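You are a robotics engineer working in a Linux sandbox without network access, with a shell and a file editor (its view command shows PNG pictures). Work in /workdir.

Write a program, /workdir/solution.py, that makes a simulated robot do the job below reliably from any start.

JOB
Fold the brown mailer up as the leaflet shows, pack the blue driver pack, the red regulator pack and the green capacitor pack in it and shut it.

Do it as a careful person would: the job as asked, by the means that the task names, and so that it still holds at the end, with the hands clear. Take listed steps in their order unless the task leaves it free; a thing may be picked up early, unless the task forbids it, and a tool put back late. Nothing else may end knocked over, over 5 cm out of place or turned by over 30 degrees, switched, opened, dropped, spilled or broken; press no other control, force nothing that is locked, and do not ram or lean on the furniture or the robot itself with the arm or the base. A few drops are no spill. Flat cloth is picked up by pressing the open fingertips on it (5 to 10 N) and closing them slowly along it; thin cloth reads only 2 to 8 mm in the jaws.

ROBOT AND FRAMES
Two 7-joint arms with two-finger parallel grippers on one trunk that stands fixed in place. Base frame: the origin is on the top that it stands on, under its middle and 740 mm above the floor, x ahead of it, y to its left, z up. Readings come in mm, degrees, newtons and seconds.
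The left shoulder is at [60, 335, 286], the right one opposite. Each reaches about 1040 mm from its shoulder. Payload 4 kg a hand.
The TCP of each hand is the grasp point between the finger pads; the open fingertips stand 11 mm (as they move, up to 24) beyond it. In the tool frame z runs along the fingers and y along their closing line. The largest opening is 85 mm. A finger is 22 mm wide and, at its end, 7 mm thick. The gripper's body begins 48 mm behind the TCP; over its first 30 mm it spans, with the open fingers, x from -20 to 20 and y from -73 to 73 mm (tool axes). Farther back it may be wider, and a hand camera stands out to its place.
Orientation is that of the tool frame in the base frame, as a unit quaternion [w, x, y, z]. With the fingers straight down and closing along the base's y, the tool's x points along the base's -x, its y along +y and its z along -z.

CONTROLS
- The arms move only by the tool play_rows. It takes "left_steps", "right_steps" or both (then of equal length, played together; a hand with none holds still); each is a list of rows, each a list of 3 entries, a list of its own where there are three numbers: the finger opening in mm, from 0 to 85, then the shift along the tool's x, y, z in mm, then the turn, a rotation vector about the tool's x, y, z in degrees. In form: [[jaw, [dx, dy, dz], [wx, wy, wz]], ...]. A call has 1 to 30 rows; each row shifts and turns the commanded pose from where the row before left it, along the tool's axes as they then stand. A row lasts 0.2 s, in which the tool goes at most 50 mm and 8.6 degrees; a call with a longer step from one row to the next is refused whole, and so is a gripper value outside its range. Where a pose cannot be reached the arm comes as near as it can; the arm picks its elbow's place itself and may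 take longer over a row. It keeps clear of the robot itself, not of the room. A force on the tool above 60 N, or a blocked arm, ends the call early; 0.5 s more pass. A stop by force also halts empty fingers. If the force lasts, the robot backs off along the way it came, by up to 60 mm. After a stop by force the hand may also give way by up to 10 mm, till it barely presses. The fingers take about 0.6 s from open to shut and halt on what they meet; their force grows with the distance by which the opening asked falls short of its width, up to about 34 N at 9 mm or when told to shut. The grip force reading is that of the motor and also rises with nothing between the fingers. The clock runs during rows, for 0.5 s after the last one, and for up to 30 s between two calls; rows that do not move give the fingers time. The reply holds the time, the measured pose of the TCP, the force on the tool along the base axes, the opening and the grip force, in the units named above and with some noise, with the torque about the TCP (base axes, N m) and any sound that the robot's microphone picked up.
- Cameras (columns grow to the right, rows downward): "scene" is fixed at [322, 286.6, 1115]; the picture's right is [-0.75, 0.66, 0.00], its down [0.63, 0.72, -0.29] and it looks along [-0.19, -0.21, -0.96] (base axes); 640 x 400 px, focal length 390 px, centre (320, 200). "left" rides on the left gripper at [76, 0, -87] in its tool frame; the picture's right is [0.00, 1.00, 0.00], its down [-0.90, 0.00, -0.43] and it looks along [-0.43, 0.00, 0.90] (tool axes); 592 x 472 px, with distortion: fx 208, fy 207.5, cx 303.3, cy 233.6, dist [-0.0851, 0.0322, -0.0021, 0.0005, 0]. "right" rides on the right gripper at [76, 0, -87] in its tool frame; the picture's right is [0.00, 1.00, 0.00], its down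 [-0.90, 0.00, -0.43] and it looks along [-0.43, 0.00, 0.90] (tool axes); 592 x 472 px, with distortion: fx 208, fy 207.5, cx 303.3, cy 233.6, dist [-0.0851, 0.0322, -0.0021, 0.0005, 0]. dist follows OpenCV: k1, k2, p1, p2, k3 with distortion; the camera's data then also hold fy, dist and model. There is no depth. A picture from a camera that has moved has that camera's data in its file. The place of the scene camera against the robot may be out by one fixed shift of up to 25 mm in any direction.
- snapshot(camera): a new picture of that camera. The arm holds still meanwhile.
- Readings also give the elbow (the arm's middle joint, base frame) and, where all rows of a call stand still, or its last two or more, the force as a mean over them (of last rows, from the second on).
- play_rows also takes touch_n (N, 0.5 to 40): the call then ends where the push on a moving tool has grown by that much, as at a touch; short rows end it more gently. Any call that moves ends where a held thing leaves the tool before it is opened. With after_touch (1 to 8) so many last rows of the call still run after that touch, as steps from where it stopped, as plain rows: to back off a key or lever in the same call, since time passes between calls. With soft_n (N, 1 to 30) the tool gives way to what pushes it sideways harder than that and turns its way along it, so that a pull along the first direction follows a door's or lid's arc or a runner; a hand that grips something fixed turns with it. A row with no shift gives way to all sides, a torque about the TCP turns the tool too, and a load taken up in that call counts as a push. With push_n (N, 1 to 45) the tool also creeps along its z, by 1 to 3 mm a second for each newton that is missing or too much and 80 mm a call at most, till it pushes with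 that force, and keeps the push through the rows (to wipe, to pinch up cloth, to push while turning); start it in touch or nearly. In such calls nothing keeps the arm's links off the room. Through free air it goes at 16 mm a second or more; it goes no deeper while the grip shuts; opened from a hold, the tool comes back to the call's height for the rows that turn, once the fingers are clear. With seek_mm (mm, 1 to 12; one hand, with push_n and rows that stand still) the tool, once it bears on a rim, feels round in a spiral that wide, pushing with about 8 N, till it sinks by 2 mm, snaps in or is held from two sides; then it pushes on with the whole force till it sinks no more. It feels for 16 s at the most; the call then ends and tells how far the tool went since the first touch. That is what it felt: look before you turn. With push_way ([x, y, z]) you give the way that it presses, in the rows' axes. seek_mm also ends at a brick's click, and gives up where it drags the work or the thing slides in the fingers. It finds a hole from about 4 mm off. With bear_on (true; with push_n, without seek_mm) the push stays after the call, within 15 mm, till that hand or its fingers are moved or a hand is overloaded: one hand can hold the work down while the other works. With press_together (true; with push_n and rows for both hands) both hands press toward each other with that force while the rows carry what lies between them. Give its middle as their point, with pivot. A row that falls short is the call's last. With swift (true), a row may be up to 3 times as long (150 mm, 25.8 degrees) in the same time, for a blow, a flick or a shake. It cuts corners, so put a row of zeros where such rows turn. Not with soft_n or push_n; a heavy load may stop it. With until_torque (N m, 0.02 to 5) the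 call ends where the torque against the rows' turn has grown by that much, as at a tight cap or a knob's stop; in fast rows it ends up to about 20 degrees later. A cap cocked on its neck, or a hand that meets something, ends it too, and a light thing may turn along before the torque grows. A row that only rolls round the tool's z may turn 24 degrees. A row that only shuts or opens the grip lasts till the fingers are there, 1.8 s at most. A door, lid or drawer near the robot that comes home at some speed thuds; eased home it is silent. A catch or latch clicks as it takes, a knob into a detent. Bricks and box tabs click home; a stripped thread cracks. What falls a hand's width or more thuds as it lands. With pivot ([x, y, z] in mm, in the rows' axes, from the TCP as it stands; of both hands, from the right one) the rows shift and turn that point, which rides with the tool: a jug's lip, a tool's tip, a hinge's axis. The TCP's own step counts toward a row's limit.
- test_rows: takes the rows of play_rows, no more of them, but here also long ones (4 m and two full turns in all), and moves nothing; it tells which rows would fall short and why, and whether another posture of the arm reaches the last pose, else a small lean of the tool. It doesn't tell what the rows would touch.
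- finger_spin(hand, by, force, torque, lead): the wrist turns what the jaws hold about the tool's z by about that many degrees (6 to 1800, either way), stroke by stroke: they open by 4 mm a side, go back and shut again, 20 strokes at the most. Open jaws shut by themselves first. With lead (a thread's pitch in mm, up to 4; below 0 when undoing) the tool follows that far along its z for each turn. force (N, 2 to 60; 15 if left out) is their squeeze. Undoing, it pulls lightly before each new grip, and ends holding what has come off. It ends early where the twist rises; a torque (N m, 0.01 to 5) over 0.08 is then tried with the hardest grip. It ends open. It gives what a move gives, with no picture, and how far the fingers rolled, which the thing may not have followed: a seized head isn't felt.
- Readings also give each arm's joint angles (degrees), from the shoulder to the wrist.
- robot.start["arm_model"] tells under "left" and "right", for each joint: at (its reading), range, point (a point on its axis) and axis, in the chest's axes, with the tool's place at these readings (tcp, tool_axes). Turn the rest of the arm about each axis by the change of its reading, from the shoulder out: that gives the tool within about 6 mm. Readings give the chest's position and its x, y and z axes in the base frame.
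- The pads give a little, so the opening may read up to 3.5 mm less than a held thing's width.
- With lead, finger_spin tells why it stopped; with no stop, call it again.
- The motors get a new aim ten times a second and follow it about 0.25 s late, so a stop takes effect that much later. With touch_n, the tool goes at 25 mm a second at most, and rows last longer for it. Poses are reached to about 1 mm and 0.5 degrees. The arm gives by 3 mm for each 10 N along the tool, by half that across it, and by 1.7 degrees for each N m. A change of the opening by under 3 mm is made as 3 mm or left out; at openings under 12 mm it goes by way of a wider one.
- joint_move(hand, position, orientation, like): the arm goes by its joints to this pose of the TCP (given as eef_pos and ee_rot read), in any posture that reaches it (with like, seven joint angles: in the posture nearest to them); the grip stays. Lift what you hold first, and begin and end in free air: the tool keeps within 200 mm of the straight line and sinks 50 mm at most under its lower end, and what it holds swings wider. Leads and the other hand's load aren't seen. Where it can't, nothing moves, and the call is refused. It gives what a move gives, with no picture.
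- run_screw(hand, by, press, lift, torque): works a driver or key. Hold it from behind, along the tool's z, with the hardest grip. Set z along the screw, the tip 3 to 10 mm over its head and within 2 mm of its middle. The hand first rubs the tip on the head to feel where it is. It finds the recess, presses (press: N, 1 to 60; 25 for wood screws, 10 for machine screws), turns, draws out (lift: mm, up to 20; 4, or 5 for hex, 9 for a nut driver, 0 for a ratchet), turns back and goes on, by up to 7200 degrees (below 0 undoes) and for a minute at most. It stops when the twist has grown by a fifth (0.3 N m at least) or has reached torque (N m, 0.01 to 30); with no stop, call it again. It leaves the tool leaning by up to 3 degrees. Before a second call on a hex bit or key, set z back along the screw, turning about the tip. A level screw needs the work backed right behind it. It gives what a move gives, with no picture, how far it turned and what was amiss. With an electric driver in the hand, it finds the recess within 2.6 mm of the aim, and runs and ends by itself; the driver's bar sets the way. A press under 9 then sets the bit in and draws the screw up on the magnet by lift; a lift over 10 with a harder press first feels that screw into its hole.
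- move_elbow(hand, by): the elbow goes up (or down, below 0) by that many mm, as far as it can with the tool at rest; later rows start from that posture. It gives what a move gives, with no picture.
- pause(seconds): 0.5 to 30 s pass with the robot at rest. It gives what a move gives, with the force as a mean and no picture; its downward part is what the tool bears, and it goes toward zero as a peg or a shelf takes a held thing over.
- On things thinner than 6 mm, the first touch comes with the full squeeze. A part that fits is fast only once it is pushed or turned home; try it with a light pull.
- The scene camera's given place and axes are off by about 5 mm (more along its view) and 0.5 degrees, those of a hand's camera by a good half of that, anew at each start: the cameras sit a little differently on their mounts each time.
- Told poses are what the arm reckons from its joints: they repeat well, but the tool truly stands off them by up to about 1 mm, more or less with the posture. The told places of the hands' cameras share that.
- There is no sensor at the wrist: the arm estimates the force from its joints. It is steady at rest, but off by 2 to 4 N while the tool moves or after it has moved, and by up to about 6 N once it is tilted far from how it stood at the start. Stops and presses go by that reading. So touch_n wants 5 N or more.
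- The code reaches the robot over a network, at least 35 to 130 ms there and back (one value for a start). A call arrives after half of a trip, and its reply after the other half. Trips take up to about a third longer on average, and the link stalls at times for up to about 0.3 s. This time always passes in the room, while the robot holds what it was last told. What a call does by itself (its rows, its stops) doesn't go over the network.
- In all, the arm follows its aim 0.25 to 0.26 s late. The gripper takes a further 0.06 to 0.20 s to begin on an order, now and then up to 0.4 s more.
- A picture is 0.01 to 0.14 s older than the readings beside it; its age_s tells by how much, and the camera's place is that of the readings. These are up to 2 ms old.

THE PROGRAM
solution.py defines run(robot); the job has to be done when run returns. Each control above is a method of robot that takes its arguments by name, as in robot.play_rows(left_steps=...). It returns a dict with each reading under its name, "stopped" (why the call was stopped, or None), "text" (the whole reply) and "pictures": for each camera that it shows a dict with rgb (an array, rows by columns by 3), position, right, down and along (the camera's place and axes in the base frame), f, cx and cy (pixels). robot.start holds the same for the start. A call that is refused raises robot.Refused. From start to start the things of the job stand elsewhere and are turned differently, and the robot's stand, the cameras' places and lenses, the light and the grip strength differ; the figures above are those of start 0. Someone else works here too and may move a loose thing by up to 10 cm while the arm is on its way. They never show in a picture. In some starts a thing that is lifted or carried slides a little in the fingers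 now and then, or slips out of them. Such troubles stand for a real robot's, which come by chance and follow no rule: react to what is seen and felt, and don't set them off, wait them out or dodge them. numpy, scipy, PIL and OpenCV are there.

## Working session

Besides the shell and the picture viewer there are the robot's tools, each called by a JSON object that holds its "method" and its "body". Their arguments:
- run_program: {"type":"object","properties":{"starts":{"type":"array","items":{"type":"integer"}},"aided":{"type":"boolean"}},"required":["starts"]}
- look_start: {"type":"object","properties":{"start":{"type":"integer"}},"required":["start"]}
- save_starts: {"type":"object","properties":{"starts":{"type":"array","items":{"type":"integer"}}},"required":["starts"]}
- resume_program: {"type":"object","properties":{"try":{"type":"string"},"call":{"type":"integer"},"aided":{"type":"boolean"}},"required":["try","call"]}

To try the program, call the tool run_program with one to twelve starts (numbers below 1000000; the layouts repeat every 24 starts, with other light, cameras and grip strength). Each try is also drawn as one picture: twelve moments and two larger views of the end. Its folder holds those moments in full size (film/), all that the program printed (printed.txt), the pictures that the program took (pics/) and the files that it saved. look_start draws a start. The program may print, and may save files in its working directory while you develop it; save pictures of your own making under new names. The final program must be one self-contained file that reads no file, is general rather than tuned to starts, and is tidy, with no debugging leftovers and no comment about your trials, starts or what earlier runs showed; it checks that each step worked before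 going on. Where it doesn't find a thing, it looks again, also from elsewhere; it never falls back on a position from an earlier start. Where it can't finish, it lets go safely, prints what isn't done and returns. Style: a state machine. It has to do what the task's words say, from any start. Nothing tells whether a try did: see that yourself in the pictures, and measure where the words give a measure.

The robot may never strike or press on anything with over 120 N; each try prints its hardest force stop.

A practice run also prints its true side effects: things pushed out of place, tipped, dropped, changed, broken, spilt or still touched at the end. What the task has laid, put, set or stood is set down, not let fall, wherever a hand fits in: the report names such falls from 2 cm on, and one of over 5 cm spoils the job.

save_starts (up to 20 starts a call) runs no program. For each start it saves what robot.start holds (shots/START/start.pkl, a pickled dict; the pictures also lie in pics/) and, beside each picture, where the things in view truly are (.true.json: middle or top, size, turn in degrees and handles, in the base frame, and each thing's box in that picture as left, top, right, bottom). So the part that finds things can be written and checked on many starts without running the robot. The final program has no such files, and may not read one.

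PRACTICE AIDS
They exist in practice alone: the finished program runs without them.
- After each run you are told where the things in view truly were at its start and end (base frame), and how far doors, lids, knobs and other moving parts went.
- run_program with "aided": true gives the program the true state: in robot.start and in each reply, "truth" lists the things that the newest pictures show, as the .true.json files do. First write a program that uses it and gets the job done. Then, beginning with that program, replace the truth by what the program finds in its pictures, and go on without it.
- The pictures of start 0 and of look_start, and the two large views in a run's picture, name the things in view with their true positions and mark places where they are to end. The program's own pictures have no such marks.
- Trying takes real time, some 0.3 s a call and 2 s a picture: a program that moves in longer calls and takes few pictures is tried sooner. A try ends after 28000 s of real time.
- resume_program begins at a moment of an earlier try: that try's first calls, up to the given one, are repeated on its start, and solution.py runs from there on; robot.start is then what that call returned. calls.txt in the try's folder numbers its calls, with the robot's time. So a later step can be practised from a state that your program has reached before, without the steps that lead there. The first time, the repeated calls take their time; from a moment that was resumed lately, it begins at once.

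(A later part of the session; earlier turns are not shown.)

```bash
cd /workdir; cat dev/h_job.py dev/i_steps.py
```

```text
# ---------------------------------------------------------------- the robot at the table

SURVEY_HEIGHT, LOOK_HEIGHT, CAMERA_OFFSET = 470.0, 370.0, 76.0


class Bench:
    """What the robot believes about the things on the table, and the moves that all steps share."""

    def __init__(self, robot):
        self.hands = Hands(robot)
        self.arms = {hand: Arm(hand, robot.start) for hand in HANDS}
        self.room = self.place = self.holding = None
        self.angles = {name: 0.0 for name in PANELS}
        self.loose, self.packed = {}, set()

    def balls(self, hand, path):
        at, axes = sampled(path)
        slack, joints, elbow, wrist = self.arms[hand].follow(at[None], axes[None])
        return slack[0], joints[0], self.arms[hand].balls(at, axes, elbow[0], wrist[0])

    def present_balls(self, hand):
        pose, arm = self.hands.pose(hand), self.arms[hand]
        return arm.balls(pose.at, pose.axes, np.array(self.hands.reading[hand + "_elbow"]),
                         pose.at - arm.tool * pose.axes[:, 2])

    def rise(self, hand):
        if self.hands.aim[hand].at[2] < CLEAR_HEIGHT - 10:
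            self.hands.go(hand, way_up(self.hands.aim[hand]))

    def nearest(self, hand, poses):
        """Of these poses, the one within easy reach that the joints get to soonest."""
        at, axes = np.array([[p.at] for p in poses]), np.array([[p.axes] for p in poses])
        slack, joints, _, _ = self.arms[hand].follow(at, axes)
        strain = 20 * np.maximum(EASY_SLACK - slack, 0) + 5 * np.abs(joints[:, 0, 2])
        best = np.argmin(np.abs(joints[:, 0] - self.hands.joints(hand)).max(1) + strain)
        return poses[best], joints[best, 0]

    def stand_aside(self, hand):
        spot = vec(400, 430 * SIDE[hand], CLEAR_HEIGHT + 40)
        self.rise(hand)
        if np.linalg.norm(self.hands.pose(hand).at - spot) > 20:
            poses = [Pose(spot, upright((cos(a), sin(a))), 0) for a in range(0, 360, 30)]
            self.hands.joint_move(hand, *self.nearest(hand, poses))

    def make_way(self, hand, path):
        """Sends the other hand aside if it is idle and near this hand's way."""
        other = OTHER[hand]
        if other not in (self.holding or {}):
            _, _, balls = self.balls(hand, [self.hands.aim[hand].raised(CLEAR_HEIGHT), *path])
            if (gap(balls, ARM_BALLS, self.present_balls(other), ARM_BALLS).min() < 50
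                    or SIDE[other] * (self.hands.pose(other).at[1] - path[0].at[1]) < 100):
                self.stand_aside(other)

    def travel(self, hand, pose, joints):
        """Through the free air over the table; by way of the place aside if the robot finds no direct way."""
        self.rise(hand)
        self.make_way(hand, [pose])
        try:
            self.hands.joint_move(hand, pose, joints)
        except Trouble:
            for idle in set(HANDS) - set(self.holding or {}):
                self.stand_aside(idle)
            self.hands.joint_move(hand, pose, joints)

    def hover(self, hand, path):
        """Takes the hand over the beginning of a path, in the posture that suits all of it."""
        path = from_above(path)
        self.make_way(hand, path)
        for joints in postures(self.balls(hand, path)[1][0]):
            self.travel(hand, path[0], joints)
            if self.hands.joints_allow(hand, [Pose(at, axes, 0) for at, axes in zip(*sampled(path))]):
                return
        raise Trouble(f"the joints of the {hand} arm do not allow the move")

    def view(self, hand):
        if not self.hands.laden and self.hands.aim[hand].jaw < 85:
            self.hands.go(hand, [self.hands.aim[hand].moved(jaw=85, rows=3)])
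        return self.hands.look(hand)

    def look_around(self, hand, x, y):
        """Four views from one station, with the hand rolled by a quarter turn between them."""
        spot = vec(x, y, SURVEY_HEIGHT)
        out = bearing(*(spot - self.arms[hand].shoulder)[1::-1])
        poses = [Pose(spot, upright((cos(out + a), sin(out + a))), 85) for a in (-135, -45, 45, 135)]
        first, joints = self.nearest(hand, [poses[0], poses[-1]])
        self.travel(hand, first, joints)
        views = [self.view(hand)]
        for pose in poses[1:] if first is poses[0] else poses[-2::-1]:
            self.hands.go(hand, [pose], swing=23)
            views.append(self.view(hand))
        return views

    def look_down(self, point):
        """A view from over a point, by the hand that gets there more easily."""
        ways = [vec(cos(a), sin(a), 0) for a in range(0, 360, 30)]
        centre = vec(np.clip(point[0], 190, 480), point[1], LOOK_HEIGHT)
        poses = [Pose(centre - CAMERA_OFFSET * way, upright(way), 85) for way in ways]
        poses = [pose for pose in poses if pose.at[0] > 165]
        hand = min(HANDS, key=lambda h: np.linalg.norm(self.hands.pose(h).at - centre) - 0.7 * SIDE[h] * centre[1])
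        self.travel(hand, *self.nearest(hand, poses))
        return self.view(hand)

    def follow(self, hand, path, step=15.0, swing=8.0):
        """Plays a path that is given in the mailer's frame; the way to its beginning is through free air."""
        path = self.place.poses(path)
        self.approach(hand, path[0])
        self.hands.go(hand, path, step, swing)

    def approach(self, hand, pose):
        aim = self.hands.aim[hand]
        if np.linalg.norm(pose.at - aim.at) > 60:
            self.hands.go(hand, [pose.raised(min(200, aim.at[2])), pose])

    def let_go(self):
        for hand, path in (self.holding or {}).items():
            opened = self.hands.aim[hand].moved(jaw=path[0].jaw, rows=4 if path[0].jaw else 1)
            away = [opened.back(75), *way_up(opened.back(75))]
            self.make_way(hand, away)
            self.hands.go(hand, [opened, *away])
        self.holding = None

    def take_hold(self, grip):
        """Holds the mailer as `grip` says (a path for each hand in it), unless that is so already."""
        if same_grip(grip, self.holding):
            return
        self.let_go()
        for hand, path in grip.items():
            self.hover(hand, self.place.poses(path))
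            self.confirm(hand)
            self.holding = {**(self.holding or {}), hand: path}
            self.follow(hand, path, 25)
            if path[-1].jaw < path[0].jaw and not 1.0 < self.hands.width(hand) < 9.0:
                raise Trouble("the fingers did not get the card")
        self.holding = grip

    def check_bearing(self, hand):
        if self.hands.force(hand)[2] < 10:
            raise Trouble("the holding hand does not bear on the mailer")

    def confirm(self, hand):
        """Looks whether the mailer still lies where the step was planned for."""
        planned = self.place
        self.see_mailer(hand)
        if np.linalg.norm(self.place.origin - planned.origin) > 15 or abs(wrap(self.place.yaw - planned.yaw)) > 6:
            raise Trouble("the mailer is not where it was")

    def drag(self, grip, places):
        self.take_hold(grip)
        stopped = self.hands.play({hand: [place.poses([path[-1].moved()])[0] for place in places]
                                   for hand, path in grip.items()})
        hand, path = next(iter(grip.items()))
        pose = self.hands.pose(hand)
        spin = pose.axes @ path[-1].axes.T
        yaw = np.degrees(np.arctan2(spin[1, 0], spin[0, 0]))
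        self.place = Place(*(pose.at - turn(EZ, yaw) @ path[-1].at)[:2], yaw) if stopped else places[-1]
        if stopped:
            raise Trouble(stopped)

    def grips(self):
        if self.angles["lid"] > 15:
            return []
        if self.angles["front"] < 60:
            here = Sites([self.place.x, self.place.y, self.place.yaw])
            return [dict(zip(HANDS, cage)) for cage in CAGES
                    if all(self.able(hand, path[-1:], here)[0] >= LEAST_SLACK for hand, path in zip(HANDS, cage))]
        pinches = SHALLOW_PINCHES if self.packed else DEEP_PINCHES
        return [{hand: path} for path in pinches.values() for hand in HANDS]

    def plan(self, ways, shapes=({},)):
        planner = Planner(self.arms, self.room, self.place, self.angles, self.loose)
        return planner.plan(ways, shapes, self.grips())

    def prepare(self, ways, shapes=({},)):
        """Clears the way, slides the mailer to where the step can be done, takes hold of it, and brings
        the working hand over it. Returns the way chosen and that hand."""
        for _ in range(5):
            plan = self.plan(ways, shapes)
            if plan is None:
                raise Trouble("no place was found where the arms can do this")
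            if not plan.blocking:
                break
            self.set_aside(plan.blocking[0], [place.origin for _, places in plan.drags for place in places])
        else:
            raise Trouble("packs keep lying in the way")
        for grip, places in plan.drags:
            self.drag(grip, places)
        if plan.way.holds:
            self.take_hold({OTHER[plan.worker]: plan.way.holds[0]})
            self.hover(plan.worker, self.place.poses(plan.way.work))
            self.confirm(plan.worker)
        else:
            self.let_go()
        return plan.way, plan.worker

    # -- packs

    def able(self, hand, path, sites):
        return Reach(self.arms[hand], self.room, from_above(path), sites).slack

    def takes(self, choices):
        """Those of the grasps that a hand can reach."""
        place = self.loose[choices[0].name]
        reaches = [(grasp, hand, Reach(self.arms[hand], self.room, from_above(grasp.take), Sites([place.x, place.y, place.yaw])))
                   for grasp in choices for hand in HANDS]
        return [Take(grasp, hand, reach) for grasp, hand, reach in reaches if reach.slack[0] >= LEAST_SLACK]

    def unhindered(self, takes):
        """Those of the takes that keep clear of the mailer, which is slid away first if there are none."""
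        for _ in range(2):
            card = self.place.to_base(mailer_points(self.angles))
            clear = [take for take in takes if card[:, 2].max() < 9 or take.room_left(card[card[:, 2] > 8]) > 3]
            if clear or not takes:
                return clear
            plan = self.plan([Way([[Pose(vec(0, 0, CLEAR_HEIGHT), upright(EX), 0)]], take=take) for take in takes[:6]])
            for grip, places in plan.drags if plan else []:
                self.drag(grip, places)
            self.let_go()
        return []

    def pick(self, hand, grasp):
        name = grasp.name
        planned = self.loose[name]
        self.hover(hand, planned.poses(grasp.take))
        self.approach(hand, planned.poses([grasp.take[0].moved((0, 0, 40))])[0])
        self.see_pack(hand, name)
        place = self.loose[name]
        if np.linalg.norm(place.origin - planned.origin) > 25 or abs(wrap(place.yaw - planned.yaw)) > 20:
            raise Trouble(f"the {name} pack is not where it was")
        self.hands.go(hand, place.poses(grasp.take), 25)
        if abs(self.hands.width(hand) + 1.5 - grasp.width) > 5:
            raise Trouble(f"the fingers did not get the {name} pack")
        self.hands.laden = True

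    def carry_path(self, hand, start, goal):
        """A low way over the table that keeps the hand and its load off the mailer and the robot."""
        card = self.place.to_base(mailer_points(self.angles))
        spin = Rotation.from_matrix(goal.axes @ start.axes.T).as_rotvec(degrees=True)[2]
        middle = (start.at + goal.at) / 2
        vias = [middle, *self.place.to_base([(-150, -60, 0), (150, -60, 0)]), *[middle + shift * EX for shift in (80, 160)]]
        best = (np.inf, None)
        for rise, via, swing in product((0, 50), vias, (spin, spin - 360 * np.sign(spin))):
            corners = np.array([start.at, vec(*via[:2], middle[2]), goal.at]) + rise * EZ
            lengths = np.cumsum([0, *np.linalg.norm(np.diff(corners, axis=0), axis=1)]) + np.arange(3)
            path = [Pose([np.interp(share * lengths[-1], lengths, c) for c in corners.T], turn(EZ, share * swing) @ start.axes, 0)
                    for share in np.linspace(0, 1, int(lengths[-1] / 40 + abs(swing) / 20) + 2)]
            slack, joints, balls = self.balls(hand, [start, *path, goal])
            load = np.array([p.at + 20 * p.axes[:, 2] for p in path])
            free = min(gap(balls, ARM_BALLS, card, 0).min(), post_gap(balls[:, 8:], ARM_BALLS[8:], hand).min(), post_gap(load, 55).min(),
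                       self.room.clutter_gap(balls, ARM_BALLS).min(), self.room.clutter_gap(load, 55).min())
            low = load[np.abs(self.place.from_base(load)[:, :2]).max(1) > 40]
            free = min(free, gap(low, vec(52), card[card[:, 2] > 80], 0) if len(low) and (card[:, 2] > 80).any() else 99)
            overhang = np.maximum(30 - self.room.inside(load), 0).max()
            cost = lengths[-1] + abs(swing) + 3 * rise + 10 * overhang
            if slack >= LEAST_SLACK / 2 and free > 3 and joints[:, 1].min() > 8 and cost < best[0]:
                best = (cost, [*path, goal])
        return best[1]

    def carry(self, hand, grasp, path):
        """Lifts the pack in the hand and takes it over the beginning of `path`."""
        start = self.hands.aim[hand].moved((0, 0, 100))
        self.hands.go(hand, [start], 30)
        route = self.carry_path(hand, start, path[0])
        if route is None:
            self.hover(hand, path)
            self.approach(hand, path[0])
        else:
            self.make_way(hand, route)
            self.hands.go(hand, route, 30)
        if abs(self.hands.width(hand) + 1.5 - grasp.width) > 5:
            raise Trouble(f"the {grasp.name} pack slipped")

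    def set_down(self, hand, path):
        _, down, opened, away = path
        self.hands.go(hand, [down.moved((0, 0, 25))], 25)
        stopped = self.hands.play({hand: [down.moved((0, 0, -2))]}, 5, touch_n=8)
        early = self.hands.pose(hand).at[2] - down.at[2]
        if stopped and early > 14:
            raise Trouble("the pack met something on its way down")
        self.hands.laden = False
        self.hands.go(hand, [self.hands.aim[hand].moved(jaw=opened.jaw, rows=5), away], 25)
        self.rise(hand)

    def set_aside(self, name, busy=()):
        """Moves a loose pack to a spot away from the work, from which a hand can take it nearly upright."""
        self.let_go()
        place = self.loose[name]
        takes = self.unhindered(self.takes(grasps(name, ALL_TILTS)) or self.takes(awkward_grasps(name)))
        rows = np.array(list(product(range(0, 500, 30), range(-600, 601, 30), range(0, 360, 30))), float)
        spots = np.column_stack([rows[:, :2], np.full(len(rows), 11)])
        card = self.place.to_base(mailer_points(self.angles))
        free = np.min([self.room.inside(spots) + 10, self.room.clutter_gap(spots) - 20, post_gap(spots) - 10,
                       np.linalg.norm(spots[:, None, :2] - card[:, :2], axis=2).min(1) - 20,
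                       *[pack_gap(other, at, spots) - 40 for other, at in self.loose.items() if other != name]], 0)
        busy = np.array([vec(250, 0, 0), self.place.origin, *busy])
        away = np.minimum(np.linalg.norm(spots[:, None] - busy, axis=2).min(1), 470)
        cost = 0.15 * np.linalg.norm(spots - place.origin, axis=1) + 0.1 * np.abs(wrap(rows[:, 2] - place.yaw)) - away
        keep = np.flatnonzero(free > 60)
        keep = keep[np.argsort(cost[keep])[:1500]]
        sites, best = Sites(rows[keep]), (np.inf,)
        again = np.max([self.able(hand, [g.shut], sites) for g in grasps(name, (0, 20, -20)) for hand in HANDS], 0)
        for take in takes:
            slack = np.minimum(self.able(take.hand, [take.grasp.shut], sites), again)
            total = np.where(slack >= LEAST_SLACK + 2, cost[keep] + take.cost / 3, np.inf)
            if total.min() < best[0]:
                best = (total.min(), take.hand, take.grasp, Place(*sites.rows[total.argmin()]))
        if best[0] == np.inf:
            raise Trouble(f"the {name} pack cannot be moved")
        _, hand, grasp, spot = best
        path = grasp.put(spot, 0)
        self.pick(hand, grasp)
        self.carry(hand, grasp, path)
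        self.set_down(hand, path)
        self.loose[name] = spot


# ---------------------------------------------------------------- the state machine

class Job(Bench):
    """Each state does one step or finds it done, and returns the state that follows."""

    tries = 0

    def nearer_side(self, sides):
        return max(sides, key=lambda side: side * self.place.axes[0, 0])

    def make_room(self):
        """Packs that lie close to the robot's posts are fetched while the blank is still flat."""
        name = next((name for name in self.loose if not self.takes(grasps(name, PACKING_TILTS))), None)
        if name is None:
            return "front_wall"
        self.set_aside(name)
        return "make_room"

    def front_wall(self):
        if self.angles["front"] > 83:
            return "back_wall"
        way, worker = self.prepare(front_wall_ways(self.angles, (-1.5, 0.0, -2.5)[self.tries % 3]), [{"front": a} for a in (20, 90, 150)])
        self.follow(worker, way.work)
        self.rise(worker)
        self.let_go()
        self.inspect(["front"])
        return "front_wall"

    def back_wall(self):
        if self.angles["back"] > 52:
            return "ears"
        way, worker = self.prepare(back_wall_ways(), [{"back": a} for a in (8, 30, 60, 90, 130)])
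        (under, fold), (grip, tipping, hold), holder = way.stages, way.holds, OTHER[worker]
        self.follow(holder, tipping, 5, 3)
        self.follow(worker, under, 20)
        self.follow(holder, grip[-1:], 5, 3)
        self.let_go()
        self.holding = {worker: under}
        self.hover(holder, self.place.poses(hold))
        self.holding = {holder: hold}
        self.follow(holder, hold, 25)
        self.follow(worker, fold, 25)
        self.rise(worker)
        self.let_go()
        self.inspect(["back", "lid"])
        return "back_wall"

    def ears(self):
        open_ears = {side: [wall for wall in ("back", "front") if self.angles[wall + " ear", side] < 72] for side in (1, -1)}
        sides = [side for side in (1, -1) if open_ears[side]]
        if not sides:
            return "sides"
        side = self.nearer_side(sides)
        way, worker = self.prepare(ear_ways(self.angles, side, open_ears[side]))
        for stage in way.stages:
            self.follow(worker, stage, 20)
        self.rise(worker)
        self.let_go()
        self.inspect(["back", ("back ear", side), ("front ear", side)])
        return "ears"

    def sides(self):
        sides = [side for side in (1, -1) if self.angles["inner", side] < 75 or self.angles["outer", side] < 84]
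        if not sides:
            return "packs"
        side = self.nearer_side(sides)
        shapes = [{("outer", side): a} for a in (10, 40, 70)] + [{"back": 90}]
        way, worker = self.prepare(side_ways(self.angles, side), shapes)
        (under, roll, seat, home), (grip, tipping), holder = way.stages, way.holds, OTHER[worker]
        self.follow(holder, tipping, 5, 2)
        self.follow(worker, under, 20)
        self.follow(holder, [grip[-1].moved((0, 0, -1))], 5, 2)
        self.follow(worker, roll)
        self.follow(worker, seat)
        self.follow(worker, home)
        self.rise(worker)
        self.let_go()
        self.inspect(["front", "back", ("outer", side), ("top", side), ("inner", side)])
        return "sides"

    def packs(self):
        name = next((name for name in PACKS if name not in self.packed), None)
        if name is None:
            return "flap"
        ways = [way for take in self.takes(grasps(name, PACKING_TILTS)) for way in packing_ways(take)]
        if not ways:
            self.set_aside(name)
            return "packs"
        way, hand = self.prepare(ways)
        self.pick(hand, way.take.grasp)
        self.carry(hand, way.take.grasp, self.place.poses(way.work))
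        self.confirm(hand)
        self.hands.go(hand, self.place.poses(way.work[:1]))
        self.set_down(hand, self.place.poses(way.work))
        del self.loose[name]
        self.packed.add(name)
        self.inspect([])
        return "packs"

    def flap(self):
        if self.angles["flap"] > 55:
            return "wings"
        way, worker = self.prepare(flap_ways(self.angles))
        take, fold = way.stages
        self.follow(worker, take, 20)
        self.follow(worker, fold, 20)
        self.rise(worker)
        self.let_go()
        self.inspect(["lid", "flap"])
        return "flap"

    def wings(self):
        sides = [side for side in (1, -1) if self.angles["wing", side] < 88]
        if not sides:
            return "lid"
        side = self.nearer_side(sides)
        way, worker = self.prepare(wing_ways(self.angles, side, 154))
        self.follow(worker, way.work)
        self.rise(worker)
        self.let_go()
        self.inspect(["lid", "flap", ("wing", side)])
        return "wings"

    def lid(self):
        if self.angles["lid"] > 84:
            return "done"
        way, worker = self.prepare(lid_ways(self.angles))
        push, tuck, shut = way.stages
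        for stage in (push, tuck):
            self.check_bearing(OTHER[worker])
            self.follow(worker, stage)
        self.hands.play({worker: self.place.poses(shut)}, touch_n=14)
        self.hands.wait(7)
        self.hands.go(worker, [self.hands.aim[worker].moved((0, 0, 50), rows=8)])
        self.rise(worker)
        self.let_go()
        self.inspect(["lid", "flap"])
        return "lid"
```

```bash
cd /workdir; cat dev/g_plan.py dev/run.py
```

```text
# ---------------------------------------------------------------- choosing where and how to do a step

REGRIP_COST, PACK_COST = 300.0, 600.0
LEAST_SLACK, EASY_SLACK = 6.0, 18.0
SITE_STEP, SITE_TURN = 20.0, 7.5
UPPER_BALLS = 11


class Room:
    """What is known of the table: where it bears, what stands on it, and how far ahead the hands may go."""

    CELL, CORNER, SHAPE = 5.0, vec(-300, -1100), (220, 440)
    CLUTTER_HEIGHT = 300.0

    def __init__(self, top, clutter, far):
        self.support = self.CELL * (ndimage.distance_transform_edt(top) - ndimage.distance_transform_edt(~top))
        self.clear = self.CELL * ndimage.distance_transform_edt(~clutter)
        self.far = float(far)

    @classmethod
    def cells(cls):
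        return np.dstack([cls.CORNER + cls.CELL * np.stack(np.indices(cls.SHAPE), -1), np.zeros(cls.SHAPE)])

    @classmethod
    def index(cls, points):
        i, j = (np.clip((points[..., k] - float(cls.CORNER[k])) / cls.CELL + 0.5, 0, cls.SHAPE[k] - 1).astype(np.int32)
                for k in (0, 1))
        return i * cls.SHAPE[1] + j

    def inside(self, points):
        """How far inside the table's edge these points are."""
        return self.support.take(self.index(points))

    def clutter_gap(self, points, radii=0.0):
        aside = np.maximum(self.clear.take(self.index(points)), points[..., 2] - self.CLUTTER_HEIGHT)
        return np.minimum(aside, self.far - points[..., 0]) - radii


def post_gap(points, radii=0.0, own=None):
    """Distance to the robot's mast and to the columns of its arms; the points' own arm counts up to its shoulder."""
    x, y, z = np.moveaxis(points, -1, 0)
    apart = np.hypot(x, y) - 25 - np.float32(25) * (z - radii < 120)
    for hand in HANDS:
        column = np.hypot(x - 60, y - 330 * SIDE[hand]) - 52
        apart = np.minimum(apart, np.maximum(column, z - 345) if hand == own else column)
    return apart - radii


def pack_gap(name, place, points, radii=0.0):
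    outside = np.maximum(np.abs(place.from_base(points) - PACKS[name][2] / 2 * EZ) - PACKS[name] / 2, 0)
    return np.sqrt(dot(outside, outside)) - radii


class Sites:
    """Many places of the mailer at once, as rows of x, y and turn."""

    def __init__(self, rows):
        self.rows = np.atleast_2d(np.asarray(rows, float))
        self.origins = np.float32(self.rows * (1, 1, 0))
        c, s = cos(self.rows[:, 2]), sin(self.rows[:, 2])
        self.axes = np.float32([[c, -s, 0 * c], [s, c, 0 * c], [0 * c, 0 * c, 0 * c + 1]]).transpose(2, 0, 1)

    def points(self, points):
        return np.float32(points) @ self.axes.transpose(0, 2, 1) + self.origins[:, None]


class Reach:
    """One hand's path at each of some sites: its slack, the joint angles, and the room that the arm takes."""

    def __init__(self, arm, room, path, sites):
        at, axes = sampled(path)
        at, axes = sites.points(at), sites.axes[:, None] @ np.float32(axes)
        self.slack, self.joints, elbow, wrist = arm.follow(at, axes)
        rows = np.flatnonzero(self.slack >= LEAST_SLACK)
        balls = arm.balls(at[rows], axes[rows], elbow[rows], wrist[rows])
        free = np.minimum(room.clutter_gap(balls, ARM_BALLS).min((1, 2)),
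                          post_gap(balls[:, :, 4:], ARM_BALLS[4:], arm.hand).min((1, 2)))
        self.slack[rows] = np.minimum(self.slack[rows], free / 2)
        self.balls = np.zeros((len(at), *balls.shape[1:]), np.float32)
        self.balls[rows] = balls
        self.lowest = int(at[0, :, 2].argmin())

    def gap_to(self, other, rows):
        """Between either arm and all of the other, which is at its lowest; the ways themselves keep
        the two grippers apart."""
        mine, theirs = self.balls[rows], other.balls[rows, other.lowest][:, None]
        upper, lower = slice(UPPER_BALLS), slice(UPPER_BALLS, None)
        return np.minimum(gap(mine[..., upper, :], ARM_BALLS[upper], theirs, ARM_BALLS),
                          gap(mine[..., lower, :], ARM_BALLS[lower], theirs[..., upper, :], ARM_BALLS[upper])).min(1)


class Take:
    """A grasp of a loose pack by one hand, with a map of the distance to the room that the hand needs for it."""

    def __init__(self, grasp, hand, reach):
        self.grasp, self.hand = grasp, hand
        self.cost = 3 * (abs(grasp.tilt) + abs(grasp.skew)) + 25 * max(EASY_SLACK - reach.slack[0], 0)
        self.balls = reach.balls[0]

    def room_left(self, points):
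        """Least distance from the hand to each set of the mailer's points."""
        near = (self.balls[:, :, 2] - ARM_BALLS < points[..., 2].max()) & (np.arange(len(self.balls)) % 2 == 0)[:, None]
        near[self.balls[:, -1, 2].argmin()] = True
        balls, radii = self.balls[near], np.broadcast_to(ARM_BALLS, near.shape)[near]
        apart, _ = cKDTree(np.column_stack([balls, np.sqrt(55 ** 2 - radii ** 2)])).query(
            np.concatenate([points, 0 * points[..., :1]], -1), distance_upper_bound=80)
        return apart.min(-1) - 55


class Plan:
    """The way, the hand that does the work, the drags (grip, places) before it, and the packs in the way."""

    def __init__(self, way, worker, drags, blocking):
        self.way, self.worker, self.drags, self.blocking = way, worker, drags, blocking


class Planner:
    def __init__(self, arms, room, place, angles, packs):
        self.arms, self.room, self.place, self.angles = arms, room, place, angles
        self.here = Sites([place.x, place.y, place.yaw])
        cells = Room.cells()
        self.posts = post_gap(cells)
        self.packs = {name: pack_gap(name, at, cells) for name, at in packs.items()}
        self.points = footprint([angles])
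        margins, apart = self.margins(self.here, self.points)
        self.allowed = np.minimum(margins - 3, 0)
        self.nearest = {name: min(18, apart[name][0] - 3) for name in apart}

    def margins(self, sites, points):
        """How well the mailer lies on the table and clears what stands there, and its distance to each pack."""
        corners = sites.points([(x, y, 0) for x in (-HALF_LENGTH, HALF_LENGTH) for y in (-HALF_WIDTH, HALF_WIDTH)])
        placed = sites.points(points)
        cells = Room.index(placed)
        return (np.column_stack([self.room.inside(corners).min(1) + 20,
                                 np.minimum(self.room.clear.take(cells), self.room.far - placed[..., 0]).min(1) - 15,
                                 self.posts.take(cells[:, points[:, 2] > 6]).min(1, initial=99) - 10]),
                {name: apart.take(cells[:, points[:, 2] < 35]).min(1) for name, apart in self.packs.items()})

    def choices(self, sites, ways, points):
        """For each way and working hand: the cost of doing it at each site, and the packs that it would touch."""
        margins, apart = self.margins(sites, points)
        stands = np.flatnonzero((margins >= self.allowed).all(1))
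        if len(stands) == 0:
            return
        count, sites, reaches = len(margins), Sites(sites.rows[stands]), {}

        def reach(hand, path):
            key = (hand, id(path[0]), len(path))
            if key not in reaches:
                reaches[key] = Reach(self.arms[hand], self.room, from_above(path), sites)
            return reaches[key]

        for way, worker in [(way, worker) for way in ways for worker in ([way.take.hand] if way.take else HANDS)]:
            work = reach(worker, way.work)
            borne = self.room.inside(sites.points([(x, y, 0) for x, y in [(0, 0), *way.feet]])).min(1) > 20
            slack = np.where(borne, work.slack, -1)
            rows = np.flatnonzero(slack >= LEAST_SLACK)
            if way.take and len(rows):
                rows = rows[way.take.room_left(sites.points(points[points[:, 2] > 8])[rows]) > 6]
            for hold in way.holds:
                if len(rows):
                    held = reach(OTHER[worker], hold)
                    rows = rows[held.slack[rows] >= LEAST_SLACK]
                    slack[rows] = np.minimum.reduce([slack[rows], held.slack[rows], work.gap_to(held, rows) / 2])
                    rows = rows[slack[rows] >= LEAST_SLACK]
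            if len(rows):
                balls, radii = work.balls[rows, :, 8:], ARM_BALLS[8:]
                cells, over = Room.index(balls), np.maximum(balls[..., 2] - 22, 0)
                hits = {name: apart[name] < self.nearest[name] for name in self.packs}
                for name, field in self.packs.items():
                    hits[name][stands[rows]] |= (np.hypot(field.take(cells), over) - radii).min((1, 2)) < 8
                cost = np.full(count, np.inf)
                cost[stands[rows]] = (way.take.cost if way.take else 0) + 25 * np.maximum(EASY_SLACK - slack[rows], 0)
                yield way, worker, cost + PACK_COST * sum(hits.values()), hits

    def grid(self):
        """The sites that the mailer could be slid to, with their numbers on a lattice through its place."""
        x, y = (start + SITE_STEP * np.arange(np.floor((min(low, start) - start) / SITE_STEP),
                                              np.ceil((max(high, start) - start) / SITE_STEP) + 1)
                for start, low, high in ((self.place.x, 130, 450), (self.place.y, -300, 300)))
        rows = np.stack(np.meshgrid(x, y, self.place.yaw + np.arange(0, 360, SITE_TURN), indexing="ij"), -1)
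        near = self.room.inside(rows) > min(40, self.room.inside(self.place.origin) - 1)
        margins, apart = self.margins(Sites(rows[near]), self.points)
        near[near] = stands = (margins >= self.allowed).all(1)
        numbers = np.full(near.shape, -1)
        numbers[near] = np.arange(near.sum())
        return Sites(rows[near]), numbers, {name: apart[name][stands] < self.nearest[name] for name in apart}

    def routes(self, sites, numbers, touched, grips):
        """Least cost of getting to each site with each grip (the last layer: with none), and the way back."""
        count, start = len(sites.rows), int(np.abs(sites.rows - self.here.rows).sum(1).argmin())
        pairs = np.vstack([np.column_stack([a.ravel(), b.ravel()]) for a, b in
                           ((numbers[:-1], numbers[1:]), (numbers[:, :-1], numbers[:, 1:]), (numbers, np.roll(numbers, 1, 2)))])
        pairs = pairs[(pairs >= 0).all(1)]
        pairs = np.vstack([pairs, pairs[:, ::-1]])
        hits = sum(touched.values()) + np.zeros(count)
        weights = SITE_STEP + PACK_COST * np.maximum(hits[pairs[:, 1]] - hits[pairs[:, 0]], 0)
        free, edges, usable = len(grips) * count, [], []
        for layer, grip in enumerate(grips):
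            reaches = [Reach(self.arms[hand], self.room, [way_up(path[0])[-1], path[-1]], sites)
                       for hand, path in grip.items()]
            slack = np.min([reach.slack for reach in reaches], 0)
            if len(reaches) == 2:
                rows = np.flatnonzero(slack >= LEAST_SLACK)
                slack[rows] = np.minimum(slack[rows], reaches[0].gap_to(reaches[1], rows) / 2)
            joints = np.hstack([reach.joints[:, -1, 3:] for reach in reaches])
            able = slack >= LEAST_SLACK
            kept = able[pairs].all(1) & (np.abs(joints[pairs[:, 0]] - joints[pairs[:, 1]]).max(1) < 40)
            strain = np.maximum(EASY_SLACK - slack[pairs[kept, 1]], 0)
            nodes = np.flatnonzero(able)
            edges += [np.column_stack([pairs[kept] + layer * count, weights[kept] + strain]),
                      np.column_stack([nodes + free, nodes + layer * count, np.full(len(nodes), REGRIP_COST)]),
                      np.column_stack([nodes + layer * count, nodes + free, np.ones(len(nodes))])]
            usable.append(able)
        edges = np.vstack(edges)
        graph = sparse.csr_matrix((edges[:, 2], edges[:, :2].T.astype(int)), shape=(free + count,) * 2)
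        cost, before = dijkstra(graph, indices=start + free, return_predecessors=True)
        return cost.reshape(-1, count), before, usable

    def plan(self, ways, shapes, grips):
        """The cheapest way to do a step, here or wherever the mailer can be slid to."""
        points = footprint([{**self.angles, **shape} for shape in shapes])

        def layer_of(way, worker):
            grip = {OTHER[worker]: way.holds[0]} if way.holds else None
            return next((i for i, g in enumerate(grips) if same_grip(g, grip)), len(grips))

        best = (np.inf, None)
        for way, worker, cost, hits in self.choices(self.here, ways, points):
            if cost[0] < best[0]:
                best = (cost[0], Plan(way, worker, [], [n for n in hits if hits[n][0]]))
        if best[0] < 200 or not grips:
            return best[1]
        sites, numbers, touched = self.grid()
        reached, before, usable = self.routes(sites, numbers, touched, grips)
        order = np.argsort(reached[-1])
        order = order[np.isfinite(reached[-1][order])]
        best = (np.inf,)
        for batch in np.array_split(order, len(order) // 800 + 1):
            if len(batch) == 0 or reached[-1][batch[0]] > best[0]:
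                break
            for way, worker, cost, hits in self.choices(Sites(sites.rows[batch]), ways, points):
                layer = layer_of(way, worker)
                total = cost + reached[layer][batch] + REGRIP_COST * bool(way.holds and layer == len(grips))
                i = int(total.argmin())
                if total[i] < best[0]:
                    best = (total[i], way, worker, layer * len(sites.rows) + batch[i], [n for n in hits if hits[n][i]])
        if best[0] == np.inf:
            return None
        _, way, worker, node, blocking = best
        trail = []
        while node >= 0:
            trail.insert(0, divmod(node, len(sites.rows)))
            node = before[node]
        blocking = [name for name, hit in touched.items() if any(hit[site] for _, site in trail)] + blocking
        clear = ~np.any([np.zeros(len(sites.rows), bool), *touched.values()], 0)
        drags = []
        for layer, run in groupby(trail, key=lambda step: step[0]):
            rows = sites.rows[[site for _, site in run]]
            if len(rows) > 1:
                drags.append((grips[layer], straightened(rows, sites.rows[usable[layer] & clear])))
        return Plan(way, worker, drags, blocking)


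def footprint(shapes):
    """The points that the mailer takes up in all these shapes, thinned out."""
    points = np.vstack([mailer_points(shape) for shape in shapes])
    cells = np.column_stack([np.rint(points[:, :2] / 8), np.digitize(points[:, 2], (6, 35))])
    return points[np.unique(cells, axis=0, return_index=True)[1]]


def same_grip(a, b):
    return bool(a and b) and a.keys() == b.keys() and all(a[hand] is b[hand] for hand in a)


def lattice(rows, start):
    steps = np.rint((rows - start) / vec(SITE_STEP, SITE_STEP, SITE_TURN)).astype(int)
    return {(i, j, k % round(360 / SITE_TURN)) for i, j, k in steps}


def straightened(rows, allowed):
    """A lattice route cut short wherever a straight slide stays on allowed sites, as closely spaced places."""
    rows = np.column_stack([rows[:, :2], np.unwrap(rows[:, 2], period=360)])
    allowed, places, i = lattice(allowed, rows[0]), [], 0
    while i < len(rows) - 1:
        j = next(j for j in range(len(rows) - 1, i, -1)
                 if j == i + 1 or lattice(np.linspace(rows[i], rows[j], 3 * (j - i)), rows[0]) <= allowed)
        length = np.linalg.norm(rows[j, :2] - rows[i, :2]) / 16 + abs(rows[j, 2] - rows[i, 2]) / 6
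        places += [Place(*row) for row in np.linspace(rows[i], rows[j], int(length) + 2)[1:]]
        i = j
    return places
# dev wrapper: logging, truth eyes, pickled states (dev only)
import sys,os,glob,pickle,time,re,traceback,types; sys.path.insert(0,'/workdir/dev')
import numpy as np, build, rooms
S=build.load(); sys.modules['S']=S
np.set_printoptions(precision=0,suppress=True,linewidth=200)
LOG=None
def log(*a):
    global LOG
    if LOG is None: LOG=open('log.txt','w')
    print(*a,file=LOG); LOG.flush()
TN={'front wall':'front','back wall':'back','lid':'lid','tuck flap':'flap'}
for w,s in(('left',-1),('right',1)):
    for a,b in(('front ear','front ear'),('back ear','back ear'),('outer wall','outer'),('wall top','top'),('inner wall','inner'),('lid wing','wing')): TN[w+' '+a]=(b,s)
def short(k): return {'front':'F','back':'B','lid':'L','flap':'T'}[k] if isinstance(k,str) else ''.join(w[0] for w in k[0].split())+'+-'[k[1]<0]
PN={'red':'red regulator pack','green':'green capacitor pack','blue':'blue driver pack'}
class Spy:
    def __init__(s,robot):
        s.r=robot; s.tag=None; s.start=robot.start; s.Refused=robot.Refused; s.truth={}; s.fresh=set(); s.t=robot.start['t']; s.job=None; s.last={}; s.verbose=0; s.n=0; s.rep=robot.start; s.note(robot.start)
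    def note(s,rep):
        s.fresh=set(); s.t=rep.get('t',s.t); s.rep={**s.rep,**rep}
        for t in rep.get('truth',[]) or []:
            if isinstance(t,dict): s.truth[t['name']]=t; s.fresh.add(t['name'])
        for l in rep.get('text','').split('\n'):
            if any(w in l for w in('sound','heard','short','click')): log('   >>%.0f'%s.t,l[:160])
        if rep.get('stopped'): log('   stopped %.0f:'%s.t,rep['stopped'][:150])
    def box(s): t=s.truth['brown mailer']; return S.Place(t['centre'][0],t['centre'][1],t['yaw'])
    def pack(s,n): t=s.truth[PN[n]]; return S.Place(t['centre'][0],t['centre'][1],t['yaw'])
    def angles(s,fresh=False): return {v:s.truth['brown mailer '+k]['now'] for k,v in TN.items() if 'brown mailer '+k in (s.fresh if fresh else s.truth)}
    def st(s,tag,hands=True):
        if 'brown mailer' not in s.truth: log('%5.1f %s'%(s.t,tag)); return
        m=s.truth['brown mailer']; f=s.job.place if s.job and s.job.place else s.box(); R=s.rep
        hs=' '.join('%s%s F%s g%.0f'%(h[0].upper(),f.from_base(R[h+'_eef_pos']),np.array(R[h+'_wrist_force'])@f.axes,R[h+'_grip_width']) for h in S.HANDS if R[h+'_eef_pos'][2]<300) if hands else ''
        hs=re.sub(r'\s+',' ',hs.replace('.','')).replace('[ ','[')
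        A=s.angles(); ch={k:v for k,v in A.items() if abs(v-getattr(s,'last',{}).get(k,0))>0.6 or not hands and abs(v)>0.6}; s.last={**getattr(s,'last',{}),**ch}
        log('%5.1f %s'%(s.t,tag),hs,'|%s%d,%d,%d y%d t%d|'%('' if 'brown mailer' in s.fresh else '?',*m['centre'],m['yaw'],m['tilt']),' '.join('%s=%.0f'%(short(k),v) for k,v in ch.items()),*['tab%s'%np.array2string(S.on_panel(A,('inner',d),d*240,30)[::2],precision=1) for d in(1,-1) if A.get(('inner',d),0)>70 and any(k[1]==d and k[0] in('outer','top','inner') for k in ch)])
    def __getattr__(s,name):
        fn=getattr(s.__dict__['r'],name)
        def call(**k):
            try: rep=fn(**k)
            except s.Refused as e: log('   refused',name,str(e)[:200]); raise
            if name=='test_rows':
                if 'every row' not in rep['text']: log('   test',np.array(s.rep[list(k)[0][:-6]+'_joint angles']),rep['text'][:200])
                return rep
            s.note(rep)
            if name=='snapshot':
                s.n+=1; pic=rep['pictures'][k['camera']]; j=s.job
                pickle.dump(dict(pic=pic,camera=k['camera'],truth=dict(s.truth),fresh=set(s.fresh),t=s.t,tag=s.tag,belief=j and j.place and ((j.place.x,j.place.y,j.place.yaw),dict(j.angles)),reading={a:b for a,b in s.rep.items() if a.startswith(('left','right'))}),open('pic_%06.1f_%s.pkl'%(s.t,k['camera']),'wb'))
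            elif s.verbose and name!='joint_move': s.st(name[:4])
            return rep
        return call
class TruthJob(S.Job):
    def survey(s):
        spy=s.hands.robot; s.room=rooms.room(S,s.layout); spy.tag='survey'
        for h in S.HANDS: s.rise(h)
        for x,y in((340,400),(290,110)):
            for h in S.HANDS: s.look_around(h,x,y*S.SIDE[h])
        s.place=spy.box(); s.loose={n:spy.pack(n) for n in PN}
        return 'make_room'
    def see_mailer(s,hand,free=()):
        spy=s.hands.robot; spy.tag='see'; s.view(hand)
        if 'brown mailer' in spy.fresh: s.place=spy.box()
    def inspect(s,free):
        spy=s.hands.robot; spy.tag=('inspect',tuple(free))
        for p in ((-70,-30,0),(70,110,0)) if s.angles['wing',1]<80 or s.angles['wing',-1]<80 else ((-120,-140,0),(120,-140,0)): s.look_down(s.place.to_base(p))
        s.place=spy.box(); s.angles.update(spy.angles())
    fine=lambda s,path:0
    def follow(s,hand,path,*a):
        n=s.fine(path)
        if not n: return super().follow(hand,path,*a)
        if len(path)>n: super().follow(hand,path[:-n],*a)
        for p in path[-n:]: s.hands.go(hand,s.place.poses([p]),*(a or (15,)))
    def see_pack(s,hand,name):
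        spy=s.hands.robot; spy.tag=('pack',name); s.hands.look(hand); p=spy.pack(name); old=s.loose[name]
        s.loose[name]=S.Place(p.x,p.y,old.yaw+S.wrap(2*(p.yaw-old.yaw))/2)
def _plan(s,ways,shapes=({},)):
    t=time.process_time(); p=_plan0(s,ways,shapes)
    log('   plan %.0fs:'%(time.process_time()-t),p and ('way %d by %s'%(ways.index(p.way),p.worker),[(list(g),str(pl[-1])) for g,pl in p.drags],p.blocking)); return p
_plan0=S.Bench.plan; S.Bench.plan=_plan
def save(job,state):
    d={k:v for k,v in job.__dict__.items() if k not in('hands','holding')}
    key=None
    if job.holding and len(job.holding)==1:
        (h,path),=job.holding.items()
        key=next(((h,n,k) for n in('DEEP_PINCHES','SHALLOW_PINCHES') for k,v in getattr(S,n).items() if v is path),(h,None,path))
    spy=job.hands.robot
    pickle.dump((d,key,job.hands.aim,state,spy.truth,{k:v for k,v in spy.rep.items() if k not in('pictures','arm_model')}),open('state_%06.1f.pkl'%spy.t,'wb'))
def begin(robot,cls=TruthJob,resume=None):
    spy=Spy(robot); state='survey'
    if resume:
        fs=glob.glob('/workdir/runs/%s/state_*.pkl'%resume); f=min(fs,key=lambda f:abs(float(f.split('_')[-1][:-4])-spy.t)); log('resume',f,spy.t)
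        d,key,aim,state,truth,rep=pickle.load(open(f,'rb'))
        job=cls.__new__(cls); job.__dict__.update(d); spy.start={**rep,**robot.start}; spy.rep=spy.start; spy.truth={**truth,**spy.truth}
        job.hands=S.Hands(spy); job.hands.aim=aim
        st=pickle.load(open('/workdir/shots/%d/start.pkl'%job.layout,'rb')); job.arms={h:S.Arm(h,st) for h in S.HANDS}
        job.packed=set(job.packed)
        if isinstance(job,TruthJob): job.room=rooms.room(S,job.layout)
        job.holding=key and {key[0]:getattr(S,key[1])[key[2]] if key[1] else key[2]}
    else:
        job=cls(spy)
        e=np.array(robot.start['left_eef_pos'])
        job.layout=min(range(24),key=lambda i:np.linalg.norm(np.array(START[i])-[*e,*robot.start['right_eef_pos']]))
    spy.job=job
    return job,state,spy
def drive(job,state,until='done',verbose=(),limit=4):
    spy=job.hands.robot; n=0; last=None
    while state!=until and state!='done':
        n=n+1 if state==last else 0; last=state; job.tries=n
        if n>limit: log('too often'); break
        save(job,state); spy.st('== '+state,False); spy.verbose=state in verbose or verbose=='all'
        try: state=getattr(job,state)()
        except S.Trouble as e: log('TROUBLE',e); spy.st('at'); break
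    save(job,state); spy.st('== end '+state,False); return state
START=pickle.load(open('/workdir/dev/starts.pkl','rb'))
```

{"method": "resume_program", "body": {"try": "runs/047_start8", "call": 376, "aided": true}}

```text
start 8: the program ran to its end; ended at 1038 s after 44 calls; force stops 0; side effects: none; picture: runs/048_start8/film.png
truly, at the start (base frame, mm): brown mailer middle [237.0, 100.0, 2.0], turned 80.0 degrees; blue driver pack middle [40.0, -153.0, 11.0], turned -53.0 degrees; brown mailer inside top [233.0, 100.0, 3.0], turned 80.0 degrees; red regulator pack middle [184.0, 428.0, 11.0], turned 153.0 degrees; green capacitor pack middle [287.0, -204.0, 11.0], turned -93.0 degrees; brown mailer left front ear middle [306.0, -35.0, 2.0], turned to -0.0 degrees (shut 90.0, open 0.0); brown mailer right front ear middle [348.0, 203.0, 2.0], turned to -0.0 degrees (shut 90.0, open 0.0); brown mailer front wall middle [328.0, 84.0, 2.0], turned to 0.0 degrees (shut 90.0, open 0.0); brown mailer right inner wall middle [273.0, 302.0, 2.0], turned to 0.0 degrees (shut 90.0, open 0.0); brown mailer right wall top middle [266.0, 266.0, 2.0], turned to 0.0 degrees (shut 90.0, open 0.0); brown mailer right outer wall middle [260.0, 230.0, 2.0], turned to -0.0 degrees (shut 90.0, open 0.0); brown mailer left outer wall middle [215.0, -30.0, 2.0], turned to -0.0 degrees (shut 90.0, open 0.0); brown mailer left wall top middle [208.0, -67.0, 2.0], turned to 0.0 degrees (shut 90.0, open 0.0); brown mailer left inner wall middle [202.0, -102.0, 2.0], turned to 0.0 degrees (shut 90.0, open 0.0); brown mailer right back ear middle [168.0, 235.0, 2.0], turned to 0.0 degrees (shut 90.0, open 0.0)
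truly, at the end (base frame, mm): brown mailer middle [196.0, -5.0, 2.0], turned 32.0 degrees; brown mailer inside top [194.0, -1.0, 3.0], turned 32.0 degrees; brown mailer right wall top middle [277.0, 45.0, 69.0], turned to 88.3 degrees (shut 90.0, open 0.0); brown mailer lid middle [196.0, -4.0, 66.0], turned to 91.3 degrees (shut 90.0, open 0.0); brown mailer front wall middle [227.0, -55.0, 35.0], turned to 89.4 degrees (shut 90.0, open 0.0); brown mailer tuck flap middle [226.0, -52.0, 34.0], turned to 88.3 degrees (shut 90.0, open 0.0); brown mailer right lid wing middle [269.0, 42.0, 41.0], turned to 90.6 degrees (shut 90.0, open 0.0); brown mailer right inner wall middle [274.0, 43.0, 36.0], turned to 91.0 degrees (shut 90.0, open 0.0); brown mailer left wall top middle [115.0, -54.0, 69.0], turned to 89.4 degrees (shut 90.0, open 0.0); brown mailer right outer wall middle [280.0, 47.0, 35.0], turned to 89.6 degrees (shut 90.0, open 0.0); brown mailer left lid wing middle [121.0, -49.0, 41.0], turned to 89.1 degrees (shut 90.0, open 0.0); brown mailer back wall middle [165.0, 45.0, 35.0], turned to 90.9 degrees (shut 90.0, open 0.0); brown mailer left inner wall middle [118.0, -52.0, 36.0], turned to 90.0 degrees (shut 90.0, open 0.0); brown mailer left outer wall middle [112.0, -56.0, 35.0], turned to 89.6 degrees (shut 90.0, open 0.0)
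truly, parts that move: brown mailer left front ear turns from 90 (shut) to 0 (open) degrees: -0 at the start, -0 to -0 on the way, -0 at the end; brown mailer right front ear turns from 90 (shut) to 0 (open) degrees: -0 at the start, -0 to 89.5 on the way, 89.5 at the end; brown mailer front wall turns from 90 (shut) to 0 (open) degrees: 0 at the start, 0 to 91.1 on the way, 89.4 at the end; brown mailer right inner wall turns from 90 (shut) to 0 (open) degrees: 0 at the start, 0 to 91.1 on the way, 91 at the end; brown mailer right wall top turns from 90 (shut) to 0 (open) degrees: 0 at the start, 0 to 88.5 on the way, 88.3 at the end; brown mailer right outer wall turns from 90 (shut) to 0 (open) degrees: -0 at the start, -0 to 90.4 on the way, 89.6 at the end; brown mailer left outer wall turns from 90 (shut) to 0 (open) degrees: -0 at the start, -0 to 89.6 on the way, 89.6 at the end; brown mailer left wall top turns from 90 (shut) to 0 (open) degrees: 0 at the start, 0 to 89.9 on the way, 89.4 at the end
```

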